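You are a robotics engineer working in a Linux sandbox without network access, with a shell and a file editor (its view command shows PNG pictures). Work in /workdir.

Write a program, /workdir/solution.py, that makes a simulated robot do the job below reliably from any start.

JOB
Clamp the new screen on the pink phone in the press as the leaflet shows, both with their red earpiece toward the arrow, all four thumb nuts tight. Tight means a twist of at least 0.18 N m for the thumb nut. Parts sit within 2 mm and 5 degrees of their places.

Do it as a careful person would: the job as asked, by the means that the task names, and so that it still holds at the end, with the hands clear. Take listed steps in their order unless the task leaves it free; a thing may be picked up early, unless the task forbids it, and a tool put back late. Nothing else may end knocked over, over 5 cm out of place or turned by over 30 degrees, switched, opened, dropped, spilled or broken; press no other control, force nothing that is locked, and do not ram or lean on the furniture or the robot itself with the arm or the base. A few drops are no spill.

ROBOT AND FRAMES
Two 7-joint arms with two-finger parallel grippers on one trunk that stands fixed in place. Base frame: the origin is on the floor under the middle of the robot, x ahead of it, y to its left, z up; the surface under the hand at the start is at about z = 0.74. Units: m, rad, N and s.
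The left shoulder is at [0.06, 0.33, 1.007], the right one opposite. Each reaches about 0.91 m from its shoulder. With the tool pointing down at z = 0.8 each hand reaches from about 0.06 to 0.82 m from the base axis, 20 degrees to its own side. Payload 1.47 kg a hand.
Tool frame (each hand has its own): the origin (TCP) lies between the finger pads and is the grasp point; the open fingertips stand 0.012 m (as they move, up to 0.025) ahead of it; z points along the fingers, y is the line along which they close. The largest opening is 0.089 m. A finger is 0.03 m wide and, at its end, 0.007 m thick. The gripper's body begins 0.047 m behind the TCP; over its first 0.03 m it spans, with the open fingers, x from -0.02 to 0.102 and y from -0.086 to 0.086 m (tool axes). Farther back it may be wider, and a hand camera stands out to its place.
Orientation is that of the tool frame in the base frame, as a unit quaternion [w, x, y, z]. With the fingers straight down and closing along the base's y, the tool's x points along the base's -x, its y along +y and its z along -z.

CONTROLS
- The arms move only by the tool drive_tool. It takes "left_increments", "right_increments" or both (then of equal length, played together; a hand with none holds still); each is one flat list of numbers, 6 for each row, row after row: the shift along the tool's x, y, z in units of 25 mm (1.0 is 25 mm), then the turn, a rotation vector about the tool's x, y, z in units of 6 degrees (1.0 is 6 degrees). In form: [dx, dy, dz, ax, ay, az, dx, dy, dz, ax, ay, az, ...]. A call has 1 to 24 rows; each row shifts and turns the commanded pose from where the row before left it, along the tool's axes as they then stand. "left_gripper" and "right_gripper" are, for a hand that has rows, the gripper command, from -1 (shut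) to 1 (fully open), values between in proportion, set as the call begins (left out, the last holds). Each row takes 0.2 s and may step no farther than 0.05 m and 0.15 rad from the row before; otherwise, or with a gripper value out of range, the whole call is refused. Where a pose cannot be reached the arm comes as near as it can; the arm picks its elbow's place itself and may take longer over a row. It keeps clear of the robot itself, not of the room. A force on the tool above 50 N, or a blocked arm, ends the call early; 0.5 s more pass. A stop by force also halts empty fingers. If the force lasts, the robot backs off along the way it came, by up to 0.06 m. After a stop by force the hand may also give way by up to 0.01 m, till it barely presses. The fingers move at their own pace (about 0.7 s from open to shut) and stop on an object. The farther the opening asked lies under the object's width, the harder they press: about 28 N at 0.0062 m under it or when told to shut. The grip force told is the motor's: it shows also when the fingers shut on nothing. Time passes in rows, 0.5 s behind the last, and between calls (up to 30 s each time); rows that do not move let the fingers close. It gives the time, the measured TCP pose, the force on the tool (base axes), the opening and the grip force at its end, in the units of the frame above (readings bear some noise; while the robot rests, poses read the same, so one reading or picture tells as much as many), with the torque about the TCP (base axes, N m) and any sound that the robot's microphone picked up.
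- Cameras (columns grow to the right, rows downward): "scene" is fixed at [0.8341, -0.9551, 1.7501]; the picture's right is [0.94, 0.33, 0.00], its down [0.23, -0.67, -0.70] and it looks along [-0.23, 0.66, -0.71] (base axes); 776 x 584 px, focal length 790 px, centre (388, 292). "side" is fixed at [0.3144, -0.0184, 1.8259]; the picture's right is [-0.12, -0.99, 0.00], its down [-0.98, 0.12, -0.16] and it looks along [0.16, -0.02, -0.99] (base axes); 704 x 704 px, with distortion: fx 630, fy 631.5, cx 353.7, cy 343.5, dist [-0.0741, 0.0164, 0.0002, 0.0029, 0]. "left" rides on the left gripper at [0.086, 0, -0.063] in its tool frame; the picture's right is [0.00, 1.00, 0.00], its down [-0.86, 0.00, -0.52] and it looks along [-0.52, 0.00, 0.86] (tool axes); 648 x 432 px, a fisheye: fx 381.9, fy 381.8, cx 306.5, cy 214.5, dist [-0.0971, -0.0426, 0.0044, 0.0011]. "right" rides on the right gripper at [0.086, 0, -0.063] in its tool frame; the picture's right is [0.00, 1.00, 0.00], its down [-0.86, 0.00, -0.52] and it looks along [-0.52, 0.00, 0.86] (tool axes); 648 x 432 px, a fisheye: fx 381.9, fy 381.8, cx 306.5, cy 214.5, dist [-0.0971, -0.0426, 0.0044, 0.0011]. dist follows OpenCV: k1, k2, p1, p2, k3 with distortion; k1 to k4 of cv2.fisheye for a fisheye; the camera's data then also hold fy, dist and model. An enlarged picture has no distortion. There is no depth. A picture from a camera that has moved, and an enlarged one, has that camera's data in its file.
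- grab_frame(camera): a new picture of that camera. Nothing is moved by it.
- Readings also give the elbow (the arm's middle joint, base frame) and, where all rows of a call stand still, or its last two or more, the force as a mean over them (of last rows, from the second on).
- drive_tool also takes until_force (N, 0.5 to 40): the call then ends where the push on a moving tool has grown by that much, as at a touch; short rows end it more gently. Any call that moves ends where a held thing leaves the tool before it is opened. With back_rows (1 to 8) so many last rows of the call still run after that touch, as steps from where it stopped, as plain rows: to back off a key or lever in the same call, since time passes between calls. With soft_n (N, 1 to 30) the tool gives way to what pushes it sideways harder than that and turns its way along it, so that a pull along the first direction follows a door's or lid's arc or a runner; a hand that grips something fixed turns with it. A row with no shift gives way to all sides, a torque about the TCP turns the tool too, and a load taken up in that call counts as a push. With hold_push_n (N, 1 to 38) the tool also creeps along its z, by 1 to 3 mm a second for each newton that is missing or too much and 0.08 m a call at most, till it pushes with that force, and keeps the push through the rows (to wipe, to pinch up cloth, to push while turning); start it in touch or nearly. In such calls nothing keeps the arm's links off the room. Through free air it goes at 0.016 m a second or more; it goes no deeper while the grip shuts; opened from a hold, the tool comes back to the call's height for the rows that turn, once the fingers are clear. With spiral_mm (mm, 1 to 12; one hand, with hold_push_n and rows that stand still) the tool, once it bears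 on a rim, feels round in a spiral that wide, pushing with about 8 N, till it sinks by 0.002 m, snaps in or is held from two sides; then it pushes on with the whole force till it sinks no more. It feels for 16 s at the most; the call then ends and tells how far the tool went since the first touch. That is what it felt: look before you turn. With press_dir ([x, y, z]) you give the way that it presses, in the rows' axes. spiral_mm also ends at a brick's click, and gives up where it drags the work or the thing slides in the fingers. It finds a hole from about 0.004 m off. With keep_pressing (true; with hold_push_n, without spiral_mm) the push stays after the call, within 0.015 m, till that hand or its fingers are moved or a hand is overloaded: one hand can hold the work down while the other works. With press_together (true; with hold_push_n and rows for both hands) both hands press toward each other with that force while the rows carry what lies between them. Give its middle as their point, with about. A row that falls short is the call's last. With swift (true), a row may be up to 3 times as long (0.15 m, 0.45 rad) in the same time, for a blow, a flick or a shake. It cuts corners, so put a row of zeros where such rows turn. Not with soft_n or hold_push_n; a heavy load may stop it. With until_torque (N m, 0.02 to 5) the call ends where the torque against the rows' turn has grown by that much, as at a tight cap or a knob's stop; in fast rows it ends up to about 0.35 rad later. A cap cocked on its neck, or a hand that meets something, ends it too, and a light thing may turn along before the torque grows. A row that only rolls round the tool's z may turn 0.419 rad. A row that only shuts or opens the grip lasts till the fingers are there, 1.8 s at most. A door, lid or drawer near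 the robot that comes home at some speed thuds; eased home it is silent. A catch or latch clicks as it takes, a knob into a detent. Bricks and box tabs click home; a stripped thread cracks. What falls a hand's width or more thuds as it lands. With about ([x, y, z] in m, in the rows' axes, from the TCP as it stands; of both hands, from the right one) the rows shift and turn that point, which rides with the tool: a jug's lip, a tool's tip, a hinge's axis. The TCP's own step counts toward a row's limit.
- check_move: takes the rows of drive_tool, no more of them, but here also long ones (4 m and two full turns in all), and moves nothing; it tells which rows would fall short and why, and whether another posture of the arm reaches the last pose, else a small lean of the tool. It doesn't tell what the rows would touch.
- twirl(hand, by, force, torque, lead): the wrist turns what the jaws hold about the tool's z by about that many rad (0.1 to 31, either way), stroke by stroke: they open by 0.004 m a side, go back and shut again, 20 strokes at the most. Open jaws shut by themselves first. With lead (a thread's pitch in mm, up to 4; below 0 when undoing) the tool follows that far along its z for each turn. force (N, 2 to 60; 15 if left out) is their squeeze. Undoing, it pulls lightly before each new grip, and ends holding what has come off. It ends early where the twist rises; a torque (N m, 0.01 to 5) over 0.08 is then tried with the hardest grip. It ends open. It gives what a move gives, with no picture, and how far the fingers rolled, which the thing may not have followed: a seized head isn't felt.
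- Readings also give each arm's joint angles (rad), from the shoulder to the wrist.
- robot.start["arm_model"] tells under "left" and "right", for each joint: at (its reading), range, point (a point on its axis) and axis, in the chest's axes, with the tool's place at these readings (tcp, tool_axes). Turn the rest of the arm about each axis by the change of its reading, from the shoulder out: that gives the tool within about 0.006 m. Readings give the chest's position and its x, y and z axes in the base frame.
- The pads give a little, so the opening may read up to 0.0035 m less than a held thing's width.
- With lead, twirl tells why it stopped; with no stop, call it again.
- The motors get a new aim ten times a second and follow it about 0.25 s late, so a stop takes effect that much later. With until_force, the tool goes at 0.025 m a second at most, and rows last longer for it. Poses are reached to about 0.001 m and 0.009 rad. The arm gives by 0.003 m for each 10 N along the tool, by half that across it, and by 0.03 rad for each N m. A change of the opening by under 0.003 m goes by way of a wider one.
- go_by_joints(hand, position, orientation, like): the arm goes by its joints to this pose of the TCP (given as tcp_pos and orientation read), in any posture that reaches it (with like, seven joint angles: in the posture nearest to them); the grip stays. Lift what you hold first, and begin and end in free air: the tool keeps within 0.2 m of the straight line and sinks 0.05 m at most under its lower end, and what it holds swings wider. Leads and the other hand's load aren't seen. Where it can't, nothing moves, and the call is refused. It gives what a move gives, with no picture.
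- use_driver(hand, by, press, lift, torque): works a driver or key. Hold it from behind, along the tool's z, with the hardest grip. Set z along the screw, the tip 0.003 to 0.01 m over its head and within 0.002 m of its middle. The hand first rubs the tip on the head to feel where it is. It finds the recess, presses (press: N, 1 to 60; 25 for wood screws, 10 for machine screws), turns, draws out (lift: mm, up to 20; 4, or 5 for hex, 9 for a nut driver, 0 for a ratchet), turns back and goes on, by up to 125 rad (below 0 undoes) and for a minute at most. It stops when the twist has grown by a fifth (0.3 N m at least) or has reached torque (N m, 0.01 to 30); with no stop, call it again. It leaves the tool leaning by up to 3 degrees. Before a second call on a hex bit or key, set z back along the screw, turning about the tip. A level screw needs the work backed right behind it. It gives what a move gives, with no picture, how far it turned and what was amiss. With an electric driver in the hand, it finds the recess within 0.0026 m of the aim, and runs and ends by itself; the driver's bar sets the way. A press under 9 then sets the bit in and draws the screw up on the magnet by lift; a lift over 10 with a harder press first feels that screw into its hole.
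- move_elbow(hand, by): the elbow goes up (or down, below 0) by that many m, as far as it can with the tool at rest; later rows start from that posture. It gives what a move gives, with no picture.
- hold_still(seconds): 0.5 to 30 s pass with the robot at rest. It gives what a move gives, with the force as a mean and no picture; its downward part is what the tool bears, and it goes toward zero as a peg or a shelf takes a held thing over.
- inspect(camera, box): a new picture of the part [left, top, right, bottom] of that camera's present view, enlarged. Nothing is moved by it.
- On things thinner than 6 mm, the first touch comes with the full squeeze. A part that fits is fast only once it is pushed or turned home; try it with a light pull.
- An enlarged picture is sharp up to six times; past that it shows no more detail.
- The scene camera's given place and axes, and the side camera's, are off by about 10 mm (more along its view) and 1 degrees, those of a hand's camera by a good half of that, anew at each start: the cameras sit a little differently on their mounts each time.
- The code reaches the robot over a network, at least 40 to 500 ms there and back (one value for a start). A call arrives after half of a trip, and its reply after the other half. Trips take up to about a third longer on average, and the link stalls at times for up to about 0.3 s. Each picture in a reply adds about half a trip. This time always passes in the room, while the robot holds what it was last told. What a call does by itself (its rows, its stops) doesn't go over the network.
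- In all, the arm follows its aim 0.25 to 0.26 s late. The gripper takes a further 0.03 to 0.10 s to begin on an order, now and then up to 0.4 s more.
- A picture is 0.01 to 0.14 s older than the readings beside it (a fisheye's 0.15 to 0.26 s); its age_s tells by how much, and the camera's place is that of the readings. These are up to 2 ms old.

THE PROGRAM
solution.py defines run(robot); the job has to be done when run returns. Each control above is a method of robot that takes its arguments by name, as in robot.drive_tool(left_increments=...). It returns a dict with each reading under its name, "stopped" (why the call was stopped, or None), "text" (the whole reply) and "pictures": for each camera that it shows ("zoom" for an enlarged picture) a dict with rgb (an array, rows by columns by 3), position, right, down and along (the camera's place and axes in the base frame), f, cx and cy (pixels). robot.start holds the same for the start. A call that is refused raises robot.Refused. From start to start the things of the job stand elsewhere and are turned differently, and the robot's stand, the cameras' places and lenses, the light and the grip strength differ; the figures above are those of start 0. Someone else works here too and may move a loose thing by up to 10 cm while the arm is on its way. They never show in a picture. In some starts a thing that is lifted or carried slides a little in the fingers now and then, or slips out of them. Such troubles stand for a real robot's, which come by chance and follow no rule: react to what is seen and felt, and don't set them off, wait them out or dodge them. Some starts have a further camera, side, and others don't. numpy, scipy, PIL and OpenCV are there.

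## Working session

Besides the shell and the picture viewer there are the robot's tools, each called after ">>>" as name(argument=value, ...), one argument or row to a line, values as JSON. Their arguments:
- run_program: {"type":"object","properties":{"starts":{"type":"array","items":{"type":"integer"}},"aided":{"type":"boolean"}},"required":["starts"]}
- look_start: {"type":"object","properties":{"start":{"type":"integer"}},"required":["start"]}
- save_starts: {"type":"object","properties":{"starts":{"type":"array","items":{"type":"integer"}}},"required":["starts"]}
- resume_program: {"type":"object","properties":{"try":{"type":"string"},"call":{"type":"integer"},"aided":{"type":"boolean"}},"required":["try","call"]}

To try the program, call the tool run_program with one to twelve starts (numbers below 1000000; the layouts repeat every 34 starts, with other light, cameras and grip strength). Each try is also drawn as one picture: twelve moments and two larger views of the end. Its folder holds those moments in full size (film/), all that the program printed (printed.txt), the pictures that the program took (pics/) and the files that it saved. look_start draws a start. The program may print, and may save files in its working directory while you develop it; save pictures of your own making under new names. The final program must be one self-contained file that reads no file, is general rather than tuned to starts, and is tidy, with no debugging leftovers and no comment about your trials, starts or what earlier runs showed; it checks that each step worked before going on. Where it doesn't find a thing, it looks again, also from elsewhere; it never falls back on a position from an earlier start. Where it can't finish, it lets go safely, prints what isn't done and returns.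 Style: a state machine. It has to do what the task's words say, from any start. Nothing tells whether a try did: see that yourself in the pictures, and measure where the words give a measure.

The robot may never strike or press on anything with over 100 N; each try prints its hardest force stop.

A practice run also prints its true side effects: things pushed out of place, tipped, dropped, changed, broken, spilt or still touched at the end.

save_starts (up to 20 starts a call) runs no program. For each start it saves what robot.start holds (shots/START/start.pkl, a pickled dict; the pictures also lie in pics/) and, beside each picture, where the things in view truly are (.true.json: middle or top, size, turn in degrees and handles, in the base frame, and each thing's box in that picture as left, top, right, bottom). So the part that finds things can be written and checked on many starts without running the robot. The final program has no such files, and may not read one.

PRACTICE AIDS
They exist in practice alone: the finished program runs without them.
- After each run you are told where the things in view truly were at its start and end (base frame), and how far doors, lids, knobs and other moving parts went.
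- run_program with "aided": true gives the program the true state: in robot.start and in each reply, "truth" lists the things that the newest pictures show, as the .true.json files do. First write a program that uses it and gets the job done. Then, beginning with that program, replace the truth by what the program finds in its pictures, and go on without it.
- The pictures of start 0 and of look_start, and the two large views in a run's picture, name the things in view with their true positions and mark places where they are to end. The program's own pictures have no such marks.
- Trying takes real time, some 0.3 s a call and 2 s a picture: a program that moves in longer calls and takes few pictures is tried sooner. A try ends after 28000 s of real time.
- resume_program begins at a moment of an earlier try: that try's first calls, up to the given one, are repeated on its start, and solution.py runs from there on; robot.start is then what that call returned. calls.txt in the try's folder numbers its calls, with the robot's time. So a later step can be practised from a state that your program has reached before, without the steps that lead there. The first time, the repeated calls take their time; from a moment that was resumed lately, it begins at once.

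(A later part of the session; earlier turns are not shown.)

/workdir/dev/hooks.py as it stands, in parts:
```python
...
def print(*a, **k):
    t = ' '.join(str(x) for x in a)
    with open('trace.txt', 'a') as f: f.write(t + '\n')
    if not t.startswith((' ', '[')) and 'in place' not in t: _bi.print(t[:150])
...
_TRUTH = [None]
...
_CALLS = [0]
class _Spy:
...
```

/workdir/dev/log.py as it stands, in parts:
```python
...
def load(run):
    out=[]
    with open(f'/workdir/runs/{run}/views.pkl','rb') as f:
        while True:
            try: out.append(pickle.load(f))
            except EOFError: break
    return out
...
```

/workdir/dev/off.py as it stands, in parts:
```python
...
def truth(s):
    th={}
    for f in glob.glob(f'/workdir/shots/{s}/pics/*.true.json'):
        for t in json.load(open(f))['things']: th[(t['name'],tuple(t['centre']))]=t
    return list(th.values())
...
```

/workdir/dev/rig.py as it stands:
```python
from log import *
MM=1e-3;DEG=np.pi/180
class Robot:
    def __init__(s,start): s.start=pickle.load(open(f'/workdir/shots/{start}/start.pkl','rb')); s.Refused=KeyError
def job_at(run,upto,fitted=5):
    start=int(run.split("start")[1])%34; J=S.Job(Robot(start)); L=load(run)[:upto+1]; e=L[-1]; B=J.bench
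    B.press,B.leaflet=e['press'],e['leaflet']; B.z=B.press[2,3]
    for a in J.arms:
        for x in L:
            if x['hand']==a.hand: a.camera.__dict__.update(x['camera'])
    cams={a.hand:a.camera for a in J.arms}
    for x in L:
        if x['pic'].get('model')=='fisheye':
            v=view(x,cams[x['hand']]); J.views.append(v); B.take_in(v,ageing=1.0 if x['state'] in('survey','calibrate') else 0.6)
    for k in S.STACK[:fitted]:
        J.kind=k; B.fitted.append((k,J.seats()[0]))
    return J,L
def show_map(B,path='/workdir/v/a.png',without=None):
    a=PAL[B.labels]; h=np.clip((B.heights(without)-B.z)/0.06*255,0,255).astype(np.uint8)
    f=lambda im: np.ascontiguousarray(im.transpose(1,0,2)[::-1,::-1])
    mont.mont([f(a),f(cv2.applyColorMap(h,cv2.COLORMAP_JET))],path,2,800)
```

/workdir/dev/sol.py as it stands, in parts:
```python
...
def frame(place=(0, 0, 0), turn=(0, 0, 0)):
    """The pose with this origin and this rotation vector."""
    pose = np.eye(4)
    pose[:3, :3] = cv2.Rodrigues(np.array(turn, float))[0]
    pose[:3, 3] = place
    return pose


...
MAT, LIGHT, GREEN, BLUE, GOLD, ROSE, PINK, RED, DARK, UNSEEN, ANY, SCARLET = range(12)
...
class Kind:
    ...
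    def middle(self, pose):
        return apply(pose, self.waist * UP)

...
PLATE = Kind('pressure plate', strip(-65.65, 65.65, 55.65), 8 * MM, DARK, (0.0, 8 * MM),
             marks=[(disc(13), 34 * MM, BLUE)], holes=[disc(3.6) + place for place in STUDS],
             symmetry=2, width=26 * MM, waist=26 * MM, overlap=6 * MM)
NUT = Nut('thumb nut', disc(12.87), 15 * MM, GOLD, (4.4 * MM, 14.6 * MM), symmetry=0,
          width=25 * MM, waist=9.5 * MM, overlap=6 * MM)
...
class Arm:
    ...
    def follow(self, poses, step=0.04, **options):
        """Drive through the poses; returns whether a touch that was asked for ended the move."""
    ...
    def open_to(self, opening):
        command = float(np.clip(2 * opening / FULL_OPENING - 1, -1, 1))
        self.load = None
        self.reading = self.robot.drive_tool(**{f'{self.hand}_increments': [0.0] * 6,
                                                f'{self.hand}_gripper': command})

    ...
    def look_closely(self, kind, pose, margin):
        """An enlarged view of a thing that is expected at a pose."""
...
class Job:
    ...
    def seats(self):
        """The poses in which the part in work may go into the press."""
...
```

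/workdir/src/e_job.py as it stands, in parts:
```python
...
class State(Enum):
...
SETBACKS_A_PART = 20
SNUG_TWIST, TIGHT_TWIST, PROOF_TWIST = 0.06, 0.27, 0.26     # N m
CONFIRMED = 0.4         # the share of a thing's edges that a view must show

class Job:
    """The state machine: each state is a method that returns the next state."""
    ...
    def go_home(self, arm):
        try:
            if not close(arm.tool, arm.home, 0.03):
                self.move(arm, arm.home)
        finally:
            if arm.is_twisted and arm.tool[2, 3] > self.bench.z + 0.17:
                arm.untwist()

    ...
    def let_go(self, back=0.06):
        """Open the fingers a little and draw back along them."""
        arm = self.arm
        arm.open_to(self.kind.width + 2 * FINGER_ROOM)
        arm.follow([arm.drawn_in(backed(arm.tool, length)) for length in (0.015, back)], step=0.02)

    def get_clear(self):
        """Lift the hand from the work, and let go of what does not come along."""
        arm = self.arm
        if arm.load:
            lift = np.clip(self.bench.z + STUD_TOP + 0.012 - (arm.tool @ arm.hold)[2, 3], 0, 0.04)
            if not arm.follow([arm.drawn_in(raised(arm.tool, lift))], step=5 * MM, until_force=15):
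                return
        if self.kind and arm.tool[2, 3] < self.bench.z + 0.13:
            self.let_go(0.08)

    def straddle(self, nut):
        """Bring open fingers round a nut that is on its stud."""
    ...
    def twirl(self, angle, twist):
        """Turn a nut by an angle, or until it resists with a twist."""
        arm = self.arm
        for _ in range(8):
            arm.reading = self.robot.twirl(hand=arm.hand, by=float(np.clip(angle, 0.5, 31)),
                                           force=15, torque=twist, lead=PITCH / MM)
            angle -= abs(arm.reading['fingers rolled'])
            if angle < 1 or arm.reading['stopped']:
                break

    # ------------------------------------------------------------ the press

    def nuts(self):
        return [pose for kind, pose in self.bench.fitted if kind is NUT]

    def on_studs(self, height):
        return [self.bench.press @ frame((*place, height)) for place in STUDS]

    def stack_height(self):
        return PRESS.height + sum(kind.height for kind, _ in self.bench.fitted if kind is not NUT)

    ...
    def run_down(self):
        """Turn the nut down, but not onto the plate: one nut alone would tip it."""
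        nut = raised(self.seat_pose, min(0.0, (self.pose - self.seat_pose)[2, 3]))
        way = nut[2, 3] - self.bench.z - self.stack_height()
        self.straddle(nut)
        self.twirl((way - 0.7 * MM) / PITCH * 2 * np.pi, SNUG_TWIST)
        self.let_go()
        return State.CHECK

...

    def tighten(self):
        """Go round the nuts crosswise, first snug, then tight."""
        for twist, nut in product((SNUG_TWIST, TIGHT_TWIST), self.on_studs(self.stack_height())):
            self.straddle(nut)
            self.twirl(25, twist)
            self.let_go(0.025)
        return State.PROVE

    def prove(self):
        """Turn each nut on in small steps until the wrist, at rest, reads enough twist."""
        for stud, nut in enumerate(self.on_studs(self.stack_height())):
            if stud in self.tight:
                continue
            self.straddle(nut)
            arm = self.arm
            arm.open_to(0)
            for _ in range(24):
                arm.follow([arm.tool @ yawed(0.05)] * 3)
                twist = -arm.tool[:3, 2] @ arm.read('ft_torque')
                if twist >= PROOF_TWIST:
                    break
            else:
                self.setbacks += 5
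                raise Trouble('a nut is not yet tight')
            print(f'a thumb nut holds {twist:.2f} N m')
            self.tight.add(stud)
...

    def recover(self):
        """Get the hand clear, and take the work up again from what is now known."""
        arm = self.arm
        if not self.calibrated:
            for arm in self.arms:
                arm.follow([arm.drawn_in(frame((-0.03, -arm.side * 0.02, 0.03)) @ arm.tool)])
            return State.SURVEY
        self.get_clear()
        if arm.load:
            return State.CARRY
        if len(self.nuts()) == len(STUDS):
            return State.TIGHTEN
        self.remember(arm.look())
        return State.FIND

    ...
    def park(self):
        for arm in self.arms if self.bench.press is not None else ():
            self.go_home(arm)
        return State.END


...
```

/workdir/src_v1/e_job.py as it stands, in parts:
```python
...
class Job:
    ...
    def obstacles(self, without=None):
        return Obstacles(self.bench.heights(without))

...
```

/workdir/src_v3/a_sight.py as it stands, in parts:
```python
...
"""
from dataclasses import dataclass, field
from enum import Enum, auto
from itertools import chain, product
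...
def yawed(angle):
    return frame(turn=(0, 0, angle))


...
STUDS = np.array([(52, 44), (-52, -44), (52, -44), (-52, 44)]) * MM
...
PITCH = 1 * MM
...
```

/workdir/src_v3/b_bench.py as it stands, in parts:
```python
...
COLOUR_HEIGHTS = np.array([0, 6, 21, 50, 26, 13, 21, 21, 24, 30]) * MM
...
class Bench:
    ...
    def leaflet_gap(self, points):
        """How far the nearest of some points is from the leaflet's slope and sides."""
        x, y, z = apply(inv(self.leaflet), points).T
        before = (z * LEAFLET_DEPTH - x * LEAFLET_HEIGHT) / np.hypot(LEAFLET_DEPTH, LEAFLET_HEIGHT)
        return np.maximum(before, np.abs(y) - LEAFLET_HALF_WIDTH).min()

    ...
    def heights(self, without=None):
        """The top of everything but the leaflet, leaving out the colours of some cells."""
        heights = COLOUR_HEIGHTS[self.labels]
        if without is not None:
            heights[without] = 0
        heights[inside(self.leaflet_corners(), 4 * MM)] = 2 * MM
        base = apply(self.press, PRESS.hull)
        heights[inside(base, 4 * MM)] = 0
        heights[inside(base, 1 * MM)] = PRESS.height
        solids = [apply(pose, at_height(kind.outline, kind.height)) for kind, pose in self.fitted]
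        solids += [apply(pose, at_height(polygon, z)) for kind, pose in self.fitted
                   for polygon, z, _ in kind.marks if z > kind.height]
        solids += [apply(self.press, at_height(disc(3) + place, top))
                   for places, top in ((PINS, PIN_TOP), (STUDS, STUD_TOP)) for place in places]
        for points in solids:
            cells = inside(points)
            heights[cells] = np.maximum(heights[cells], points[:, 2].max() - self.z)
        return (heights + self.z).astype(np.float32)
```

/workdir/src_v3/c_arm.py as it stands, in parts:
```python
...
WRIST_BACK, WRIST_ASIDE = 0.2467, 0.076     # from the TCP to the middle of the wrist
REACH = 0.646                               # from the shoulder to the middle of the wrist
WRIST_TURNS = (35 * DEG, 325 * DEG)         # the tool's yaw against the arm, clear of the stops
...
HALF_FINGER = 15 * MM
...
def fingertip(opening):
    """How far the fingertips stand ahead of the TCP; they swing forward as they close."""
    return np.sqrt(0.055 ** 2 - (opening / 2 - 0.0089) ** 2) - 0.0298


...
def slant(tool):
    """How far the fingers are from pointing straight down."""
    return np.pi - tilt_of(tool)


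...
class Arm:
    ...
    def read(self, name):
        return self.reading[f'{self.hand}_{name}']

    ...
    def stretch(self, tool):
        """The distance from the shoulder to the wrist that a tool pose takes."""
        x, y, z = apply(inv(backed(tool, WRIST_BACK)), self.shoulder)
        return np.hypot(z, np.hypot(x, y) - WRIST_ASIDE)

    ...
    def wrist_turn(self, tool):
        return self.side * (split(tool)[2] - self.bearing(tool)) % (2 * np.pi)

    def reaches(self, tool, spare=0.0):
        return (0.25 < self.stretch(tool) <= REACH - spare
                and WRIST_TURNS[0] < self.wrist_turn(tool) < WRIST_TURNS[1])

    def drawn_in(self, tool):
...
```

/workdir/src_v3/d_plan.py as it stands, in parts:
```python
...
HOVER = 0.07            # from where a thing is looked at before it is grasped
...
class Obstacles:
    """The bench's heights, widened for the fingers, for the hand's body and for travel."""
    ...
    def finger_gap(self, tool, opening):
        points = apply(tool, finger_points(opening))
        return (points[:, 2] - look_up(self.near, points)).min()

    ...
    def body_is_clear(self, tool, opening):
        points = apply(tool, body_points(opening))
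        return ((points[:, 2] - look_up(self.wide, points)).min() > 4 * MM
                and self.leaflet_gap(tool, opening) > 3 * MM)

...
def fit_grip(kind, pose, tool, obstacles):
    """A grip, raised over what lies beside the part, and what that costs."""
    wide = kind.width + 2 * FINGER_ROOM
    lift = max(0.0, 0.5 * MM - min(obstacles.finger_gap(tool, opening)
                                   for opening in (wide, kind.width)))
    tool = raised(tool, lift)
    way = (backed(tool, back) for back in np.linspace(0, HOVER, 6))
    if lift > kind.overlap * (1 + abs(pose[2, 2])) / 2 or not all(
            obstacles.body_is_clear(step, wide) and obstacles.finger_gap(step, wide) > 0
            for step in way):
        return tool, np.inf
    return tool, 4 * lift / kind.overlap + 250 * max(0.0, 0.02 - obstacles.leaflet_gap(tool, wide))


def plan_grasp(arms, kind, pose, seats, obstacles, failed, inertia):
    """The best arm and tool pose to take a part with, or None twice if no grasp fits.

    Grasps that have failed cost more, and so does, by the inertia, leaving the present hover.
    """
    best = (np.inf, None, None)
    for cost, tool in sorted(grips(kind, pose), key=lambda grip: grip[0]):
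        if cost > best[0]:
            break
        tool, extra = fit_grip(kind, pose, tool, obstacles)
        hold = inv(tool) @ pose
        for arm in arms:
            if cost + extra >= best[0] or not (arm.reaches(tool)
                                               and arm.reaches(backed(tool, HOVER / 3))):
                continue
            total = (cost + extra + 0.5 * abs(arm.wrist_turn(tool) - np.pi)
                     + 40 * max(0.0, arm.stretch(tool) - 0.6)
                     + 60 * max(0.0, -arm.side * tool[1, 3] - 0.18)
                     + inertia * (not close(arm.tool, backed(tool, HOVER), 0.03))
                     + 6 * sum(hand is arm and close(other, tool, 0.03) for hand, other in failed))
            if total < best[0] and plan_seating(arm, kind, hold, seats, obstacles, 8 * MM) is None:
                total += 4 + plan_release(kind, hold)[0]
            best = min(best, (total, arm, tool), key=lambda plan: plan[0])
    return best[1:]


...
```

```bash
cd /workdir; python3 - <<'E'
import re
def sub(f,a,b):
    t=open(f).read(); assert t.count(a)==1,(f,a,t.count(a)); open(f,'w').write(t.replace(a,b))
sub('src/b_bench.py',"""        heights = COLOUR_HEIGHTS[self.labels]
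""","""        heights = COLOUR_HEIGHTS[self.labels]
        # A narrow dark strip is the shaded side of its neighbour, and no higher than that.
        broad = cv2.morphologyEx(heights, cv2.MORPH_OPEN, np.ones((5, 5), np.uint8))
        heights = np.where(self.labels == DARK, broad, heights)
""")
sub('src/c_arm.py',"""        return (0.25 < self.stretch(tool) <= REACH - spare
                and WRIST_TURNS[0] < self.wrist_turn(tool) < WRIST_TURNS[1])
""","""        other_shoulder = self.shoulder * (1, -1, 1)
        return (0.25 < self.stretch(tool) <= REACH - spare
                and norm(backed(tool, WRIST_BACK)[:3, 3] - other_shoulder) > 0.35
                and WRIST_TURNS[0] < self.wrist_turn(tool) < WRIST_TURNS[1])
""")
sub('src/d_plan.py',"""    way = (backed(tool, back) for back in np.linspace(0, HOVER, 6))
    if lift > kind.overlap * (1 + abs(pose[2, 2])) / 2 or not all(
            obstacles.body_is_clear(step, wide) and obstacles.finger_gap(step, wide) > 0
            for step in way):
        return tool, np.inf
""","""    aside, _, ahead = kind.middle(inv(tool) @ pose)
    if (ahead > fingertip(kind.width) - kind.overlap * (1 - abs(pose[2, 2])) / 2
            or kind in (NUT, PLATE) and abs(aside) > HALF_FINGER - 2 * MM
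            or not all(obstacles.body_is_clear(step, wide) and obstacles.finger_gap(step, wide) > 0
                       for step in (backed(tool, back) for back in np.linspace(0, HOVER, 6)))):
        return tool, np.inf
""")
sub('src/d_plan.py',"""            break
        tool, extra = fit_grip(kind, pose, tool, obstacles)
""","""            break
        if not any(arm.reaches(tool) for arm in arms):
            continue
        tool, extra = fit_grip(kind, pose, tool, obstacles)
""")
sub('src/d_plan.py',"""                     + 40 * max(0.0, arm.stretch(tool) - 0.6)
""","""                     + 40 * max(0.0, arm.stretch(tool) - 0.6, (0.42 - arm.stretch(tool)) / 2)
""")
E
./build.sh none; cd dev; cat > t_zone.py <<'E'
from rig import *
J,L=job_at('018_start38',68); B=J.bench; kind=J.kind=S.NUT
B.labels[:]=S.MAT; ob=S.Obstacles(B); print('leaflet',B.leaflet[:2,3],'side y',B.leaflet[1,3]-.21,B.leaflet[1,3]+.21)
def show(x,y):
    pose=S.frame((x,y,B.z)); t0=time.time()
    a,t=S.plan_grasp(J.arms,kind,pose,J.seats(),ob,[],0)
    return '      -     ' if a is None else f'{a.hand[0]} s{np.degrees(S.slant(t)):2.0f} g{min(99,1000*min(ob.leaflet_gap(S.backed(t,b),.034) for b in np.linspace(0,.07,6))):2.0f}   '
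for y in (-0.138,-0.148,-0.158,-0.175,-0.2):
    print(f'{y:.3f}',' '.join(show(x,y) for x in (0.79,0.83,0.876,0.92,0.96)),flush=True)
for x in (0.75,0.735):
    print(f'x {x}',' '.join(show(x,y) for y in (-0.05,0.0,0.1,0.2)),flush=True)
E
time python3 t_zone.py;  python3 t_why.py 018_start45 90 b | head -5
```

```text
leaflet [0.77 0.09] side y -0.11799999999999991 0.30200000000000005
-0.138 r s12 g 5          -            -            -            -     
-0.148 r s12 g 4    r s30 g 4    r s50 g 3          -            -     
-0.158 r s12 g17    r s20 g11    r s50 g 9    r s60 g 4          -     
-0.175 r s12 g14    r s20 g25    r s30 g 9    r s60 g21          -     
-0.200 r s12 g23    r s20 g24    r s30 g25    r s50 g28          -     
x 0.75 r s20 g 8    l s20 g 8    l s20 g 8    l s20 g 8   
x 0.735 r s20 g20    l s20 g20    l s20 g20    l s20 g20   
[ 582.44 -306.58  744.99] 41.482348466228345 0.940031615852577 leaflet [816.    80.   739.79] 0.0
Counter({'reach': 385}) 1403
5.2 yaw 93 slant 19 lift 0.0/5.2 leaflet 176 finger 5.2 body 37 cost 5.6
5.2 yaw -87 slant 19 lift 0.0/5.2 leaflet 176 finger 5.2 body 37 cost 5.6
4.6 yaw 93 slant 29 lift 0.0/5.2 leaflet 173 finger 4.6 body 34 cost 6.5
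real	0m24.828s
user	0m24.461s
sys	0m0.528s
```

```bash
cd /workdir/dev; python3 - <<'E'
from off import *
for s in range(17):
    T=truth(s); N=[t for t in T if 'nut' in t['name']]; Lf=[t for t in T if 'leaflet' in t['name']]; P=[t for t in T if t['name']=='press' or 'press' in t['name'] and 'plate' not in t['name']]
    print(s,' '.join(f"({t['centre'][0]:.3f},{t['centre'][1]:.3f},t{t.get('tilt',0)})" for t in N),'| leaflet',[np.round(t['centre'][:2],2).tolist() for t in Lf],'| press',[np.round(t['centre'][:2],2).tolist() for t in P])
print({t['name'] for t in T})
E
```

```text
0 (0.373,-0.244,t0) (0.424,0.089,t0) (0.848,-0.223,t0) (0.441,0.036,t0) | leaflet [] | press []
1 (0.501,0.078,t0) (0.717,-0.093,t33) (0.552,-0.389,t0) (0.395,-0.053,t0) | leaflet [] | press []
2 (0.807,-0.374,t0) (0.565,-0.239,t0) (0.436,-0.116,t0) (0.448,-0.284,t0) | leaflet [] | press []
3 (0.587,-0.131,t7) (0.475,-0.152,t0) (0.484,-0.224,t0) (0.419,-0.334,t0) | leaflet [] | press []
4 (0.735,-0.248,t0) (0.470,-0.372,t0) (0.876,-0.148,t0) (0.763,-0.341,t0) | leaflet [[0.87, 0.1]] | press []
5 (0.553,-0.292,t0) (0.620,-0.304,t0) (0.359,0.035,t0) (0.779,-0.114,t0) | leaflet [] | press []
6 (0.630,-0.238,t44) (0.769,0.020,t37) (0.483,-0.094,t0) (0.696,-0.068,t0) | leaflet [] | press []
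7 (0.560,0.122,t0) (0.781,-0.262,t0) (0.744,-0.150,t0) (0.697,-0.346,t0) | leaflet [] | press []
8 (0.529,-0.386,t0) (0.791,-0.213,t0) (0.857,-0.236,t0) (0.565,-0.066,t28) | leaflet [] | press []
9 (0.412,-0.242,t0) (0.765,0.112,t0) (0.858,-0.223,t0) (0.449,-0.087,t0) | leaflet [] | press []
10 (0.527,-0.252,t0) (0.410,0.134,t0) (0.689,0.119,t0) (0.779,-0.097,t0) | leaflet [] | press []
11 (0.431,-0.130,t0) (0.756,-0.218,t0) (0.841,-0.212,t0) (0.583,-0.311,t41) | leaflet [] | press []
12 (0.660,-0.287,t0) (0.542,0.079,t0) (0.522,-0.003,t0) (0.651,-0.044,t0) | leaflet [] | press []
13 (0.653,-0.336,t0) (0.684,-0.270,t0) (0.838,-0.265,t0) (0.558,-0.334,t0) | leaflet [] | press []
14 (0.441,-0.042,t0) (0.774,0.057,t0) (0.495,-0.205,t0) (0.631,0.021,t0) | leaflet [] | press []
15 (0.641,-0.360,t0) (0.446,-0.087,t0) (0.711,-0.311,t0) (0.453,-0.370,t0) | leaflet [] | press []
16 (0.652,-0.384,t0) (0.738,-0.356,t0) (0.808,0.101,t0) (0.613,-0.164,t0) | leaflet [] | press []
{'yellow foam pad', 'pressure plate', 'green silicone pad', 'open pink phone', 'long parts board', 'new screen', 'square parts board', 'thumb nut'}
```

View /workdir/runs/018_start38/film.png

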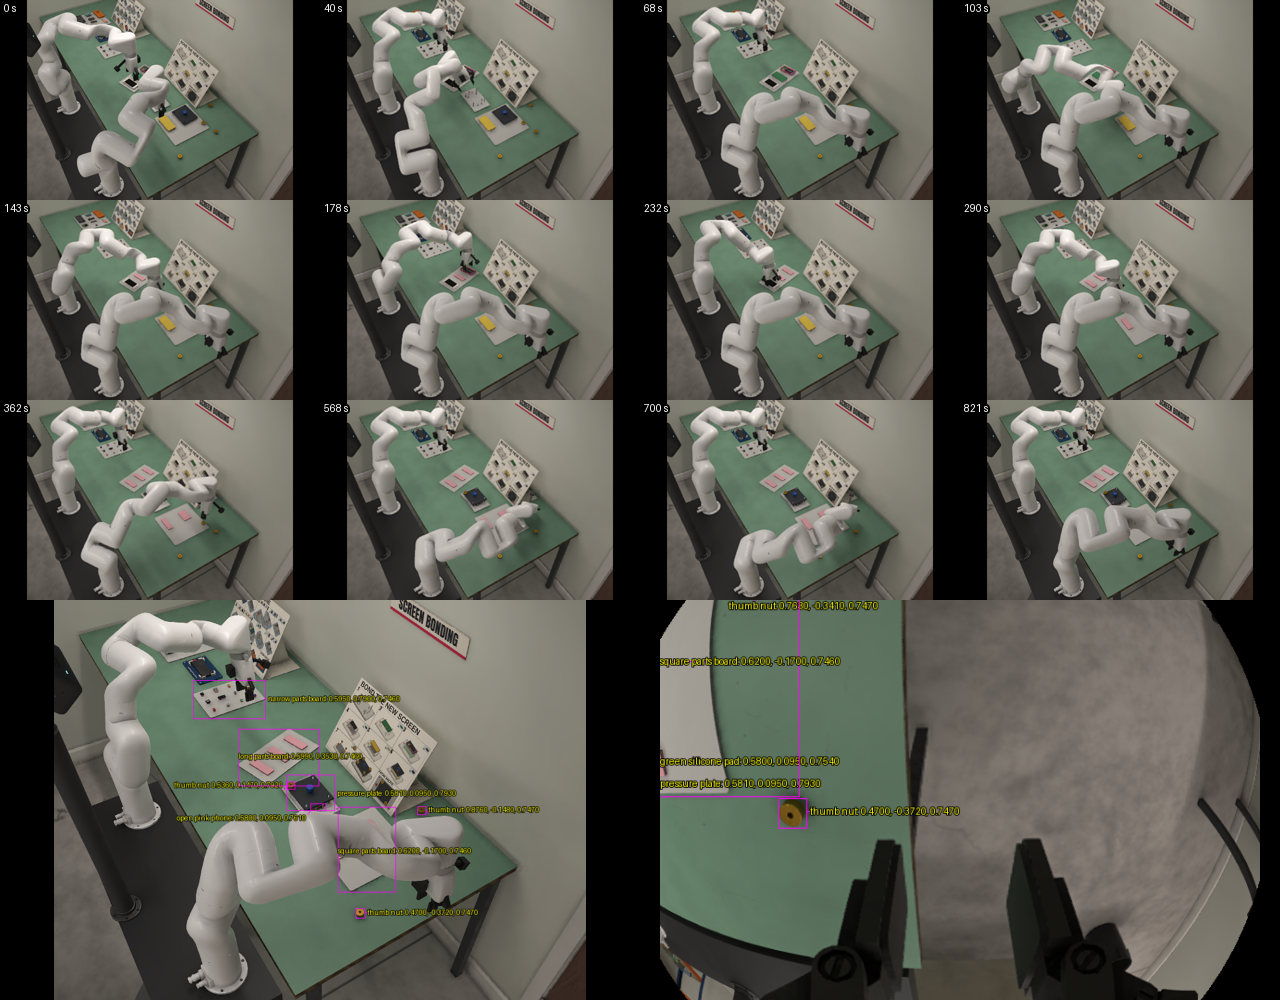

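```bash
cd /workdir; python3 - <<'E'
def sub(f,a,b):
    t=open(f).read(); assert t.count(a)==1,(f,a,t.count(a)); open(f,'w').write(t.replace(a,b))
sub('src/a_sight.py',"from dataclasses import dataclass, field\n","from contextlib import suppress\nfrom dataclasses import dataclass, field\n")
sub('src/d_plan.py',"self.leaflet_gap(tool, opening) > 3 * MM)","self.leaflet_gap(tool, opening) > 0)")
f='src/e_job.py'
sub(f,"""SNUG_TWIST, TIGHT_TWIST, PROOF_TWIST = 0.06, 0.27, 0.26     # N m
""","""SNUG_TWIST, TIGHT_TWIST = 0.06, 0.28    # N m
PROOF_TWIST = 0.2       # N m: the 0.18 of the job, and room for the readings' noise
""")
sub(f,"""            self.let_go(0.08)
""","""            with suppress(Trouble):
                self.let_go(0.08)
""")
sub(f,"""    # ------------------------------------------------------------ the press
""","""    def twist_held(self):
        \"\"\"Turn a nut on in small steps until it is tight or the fingers slip over its corners.

        Returns the highest twist that the wrist has read at rest twice running.
        \"\"\"
        arm = self.arm
        arm.open_to(0)
        last, held, narrowest = 0.0, 0.0, arm.opening
        for _ in range(40):
            arm.follow([arm.tool @ yawed(0.05)] * 3)
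            twist = -arm.tool[:3, 2] @ arm.read('ft_torque')
            last, held = twist, max(held, (last + twist) / 2)
            narrowest = min(narrowest, arm.opening)
            if held >= TIGHT_TWIST or arm.opening > narrowest + 1.5 * MM:
                break
        return held

    # ------------------------------------------------------------ the press
""")
sub(f,"""        self.twirl((way - 0.7 * MM) / PITCH * 2 * np.pi, SNUG_TWIST)
""","""        stiffness = 1 + min(self.setbacks, 3) / 2
        self.twirl((way - 0.7 * MM) / PITCH * 2 * np.pi, stiffness * SNUG_TWIST)
""")
t=open(f).read(); a=t.index("    def tighten(self):"); b=t.index("    def recover(self):")
t=t[:a]+'''    def tighten(self):
        """Go round the nuts crosswise, first snug, then tight."""
        self.tight.clear()
        for twist, nut in product((SNUG_TWIST, TIGHT_TWIST), self.on_studs(self.stack_height())):
            self.straddle(nut)
            self.twirl(25, twist)
            self.let_go(0.025)
        return State.PROVE

    def prove(self):
        """Feel each nut's twist, and go over those again that do not hold enough."""
        for stud, nut in enumerate(self.on_studs(self.stack_height())):
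            if stud not in self.tight:
                self.straddle(nut)
                twist = self.twist_held()
                self.let_go(0.025)
                print(f'thumb nut {stud + 1} holds {twist:.2f} N m')
                if twist >= PROOF_TWIST:
                    self.tight.add(stud)
        if len(self.tight) == len(STUDS):
            return State.PARK
        self.setbacks += 3
        return State.PROVE

'''+t[b:]
open(f,'w').write(t)
sub(f,"""        self.get_clear()
        if arm.load:
            return State.CARRY
""","""        self.get_clear()
        if self.setbacks % 4 == 3:
            self.go_home(arm)
        if arm.load:
            return State.CARRY
""")
E
cat > dev/audit.py <<'E'


# ================================================================ audit hook
def _audit(J):
    _STATE[0] = 'audit'
    def true_yaw(nut):
        J.arm.look_closely(NUT, nut, 8 * MM); c = [x for x in _TRUTH[0] or [] if 'nut' in x['name']]
        return min(c, key=lambda x: norm(nut[:2, 3] - x['centre'][:2]))['yaw'] if c else None
    for i, nut in enumerate(J.on_studs(J.stack_height())):
        J.straddle(nut); arm = J.arm; y0 = true_yaw(nut); arm.open_to(0); T = []; g = arm.read('grip_force')
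        def step(a, rows):
            arm.follow([arm.tool @ yawed(a)] * rows); T.append((-arm.tool[:3, 2] @ arm.read('ft_torque'), arm.opening))
        show = lambda: ' '.join(f'{t:.2f}({w*1e4:.0f})' for t, w in T)
        for _ in range(40):
            step(0.03, 3)
            if len(T) > 2 and np.mean([t for t, w in T[-3:]]) >= 0.185: break
        y1 = true_yaw(nut)
        print(f'   AUDIT nut {i} grip {g} yaw {y0} -> {y1} |', show()[-110:]); T.clear()
        if i == 3:
            for _ in range(17): step(0.05, 1)
            print(f'   AUDIT one row yaw {true_yaw(nut)} |', show()); T.clear()
            for _ in range(8): step(0.1, 1)
            print(f'   AUDIT big row yaw {true_yaw(nut)} |', show())
        J.let_go(0.025)
    J.park()
def run(robot):
    J = Job(_Spy(robot)); J.run()
    if len(J.nuts()) == 4 and 'truth' in robot.start: _audit(J)
    print(f'real {_time.time()-_T0:.0f}s calls {_CALLS[0]}', flush=True)
E
./build.sh dev/hooks.py dev/audit.py; python3 -c "import solution"; python3 - <<'E'
import pickle
print([k for k in pickle.load(open('/workdir/shots/0/start.pkl','rb'))])
E
grep -n "'truth'" dev/hooks.py | cut -c1-150
```

```text
['stopped', 'text', 'clock', 'left_tcp_pos', 'left_orientation', 'left_wrist_force', 'left_ft_torque', 'left_opening', 'left_grip_force', 'left_joint angles', 'left_elbow', 'right_tcp_pos', 'right_orientation', 'right_wrist_force', 'right_ft_torque', 'right_opening', 'right_grip_force', 'right_joint angles', 'right_elbow', 'chest position', 'chest axes', 'pictures', 'arm_model']
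68:            if name in ('inspect', 'grab_frame'): _TRUTH[0] = r.get('truth')
69:            extra = [l for l in r['text'].split('\n') if l and not l.startswith(('left_', 'right_', 'chest', 'clock', 'left joint', 'right joint', 
```

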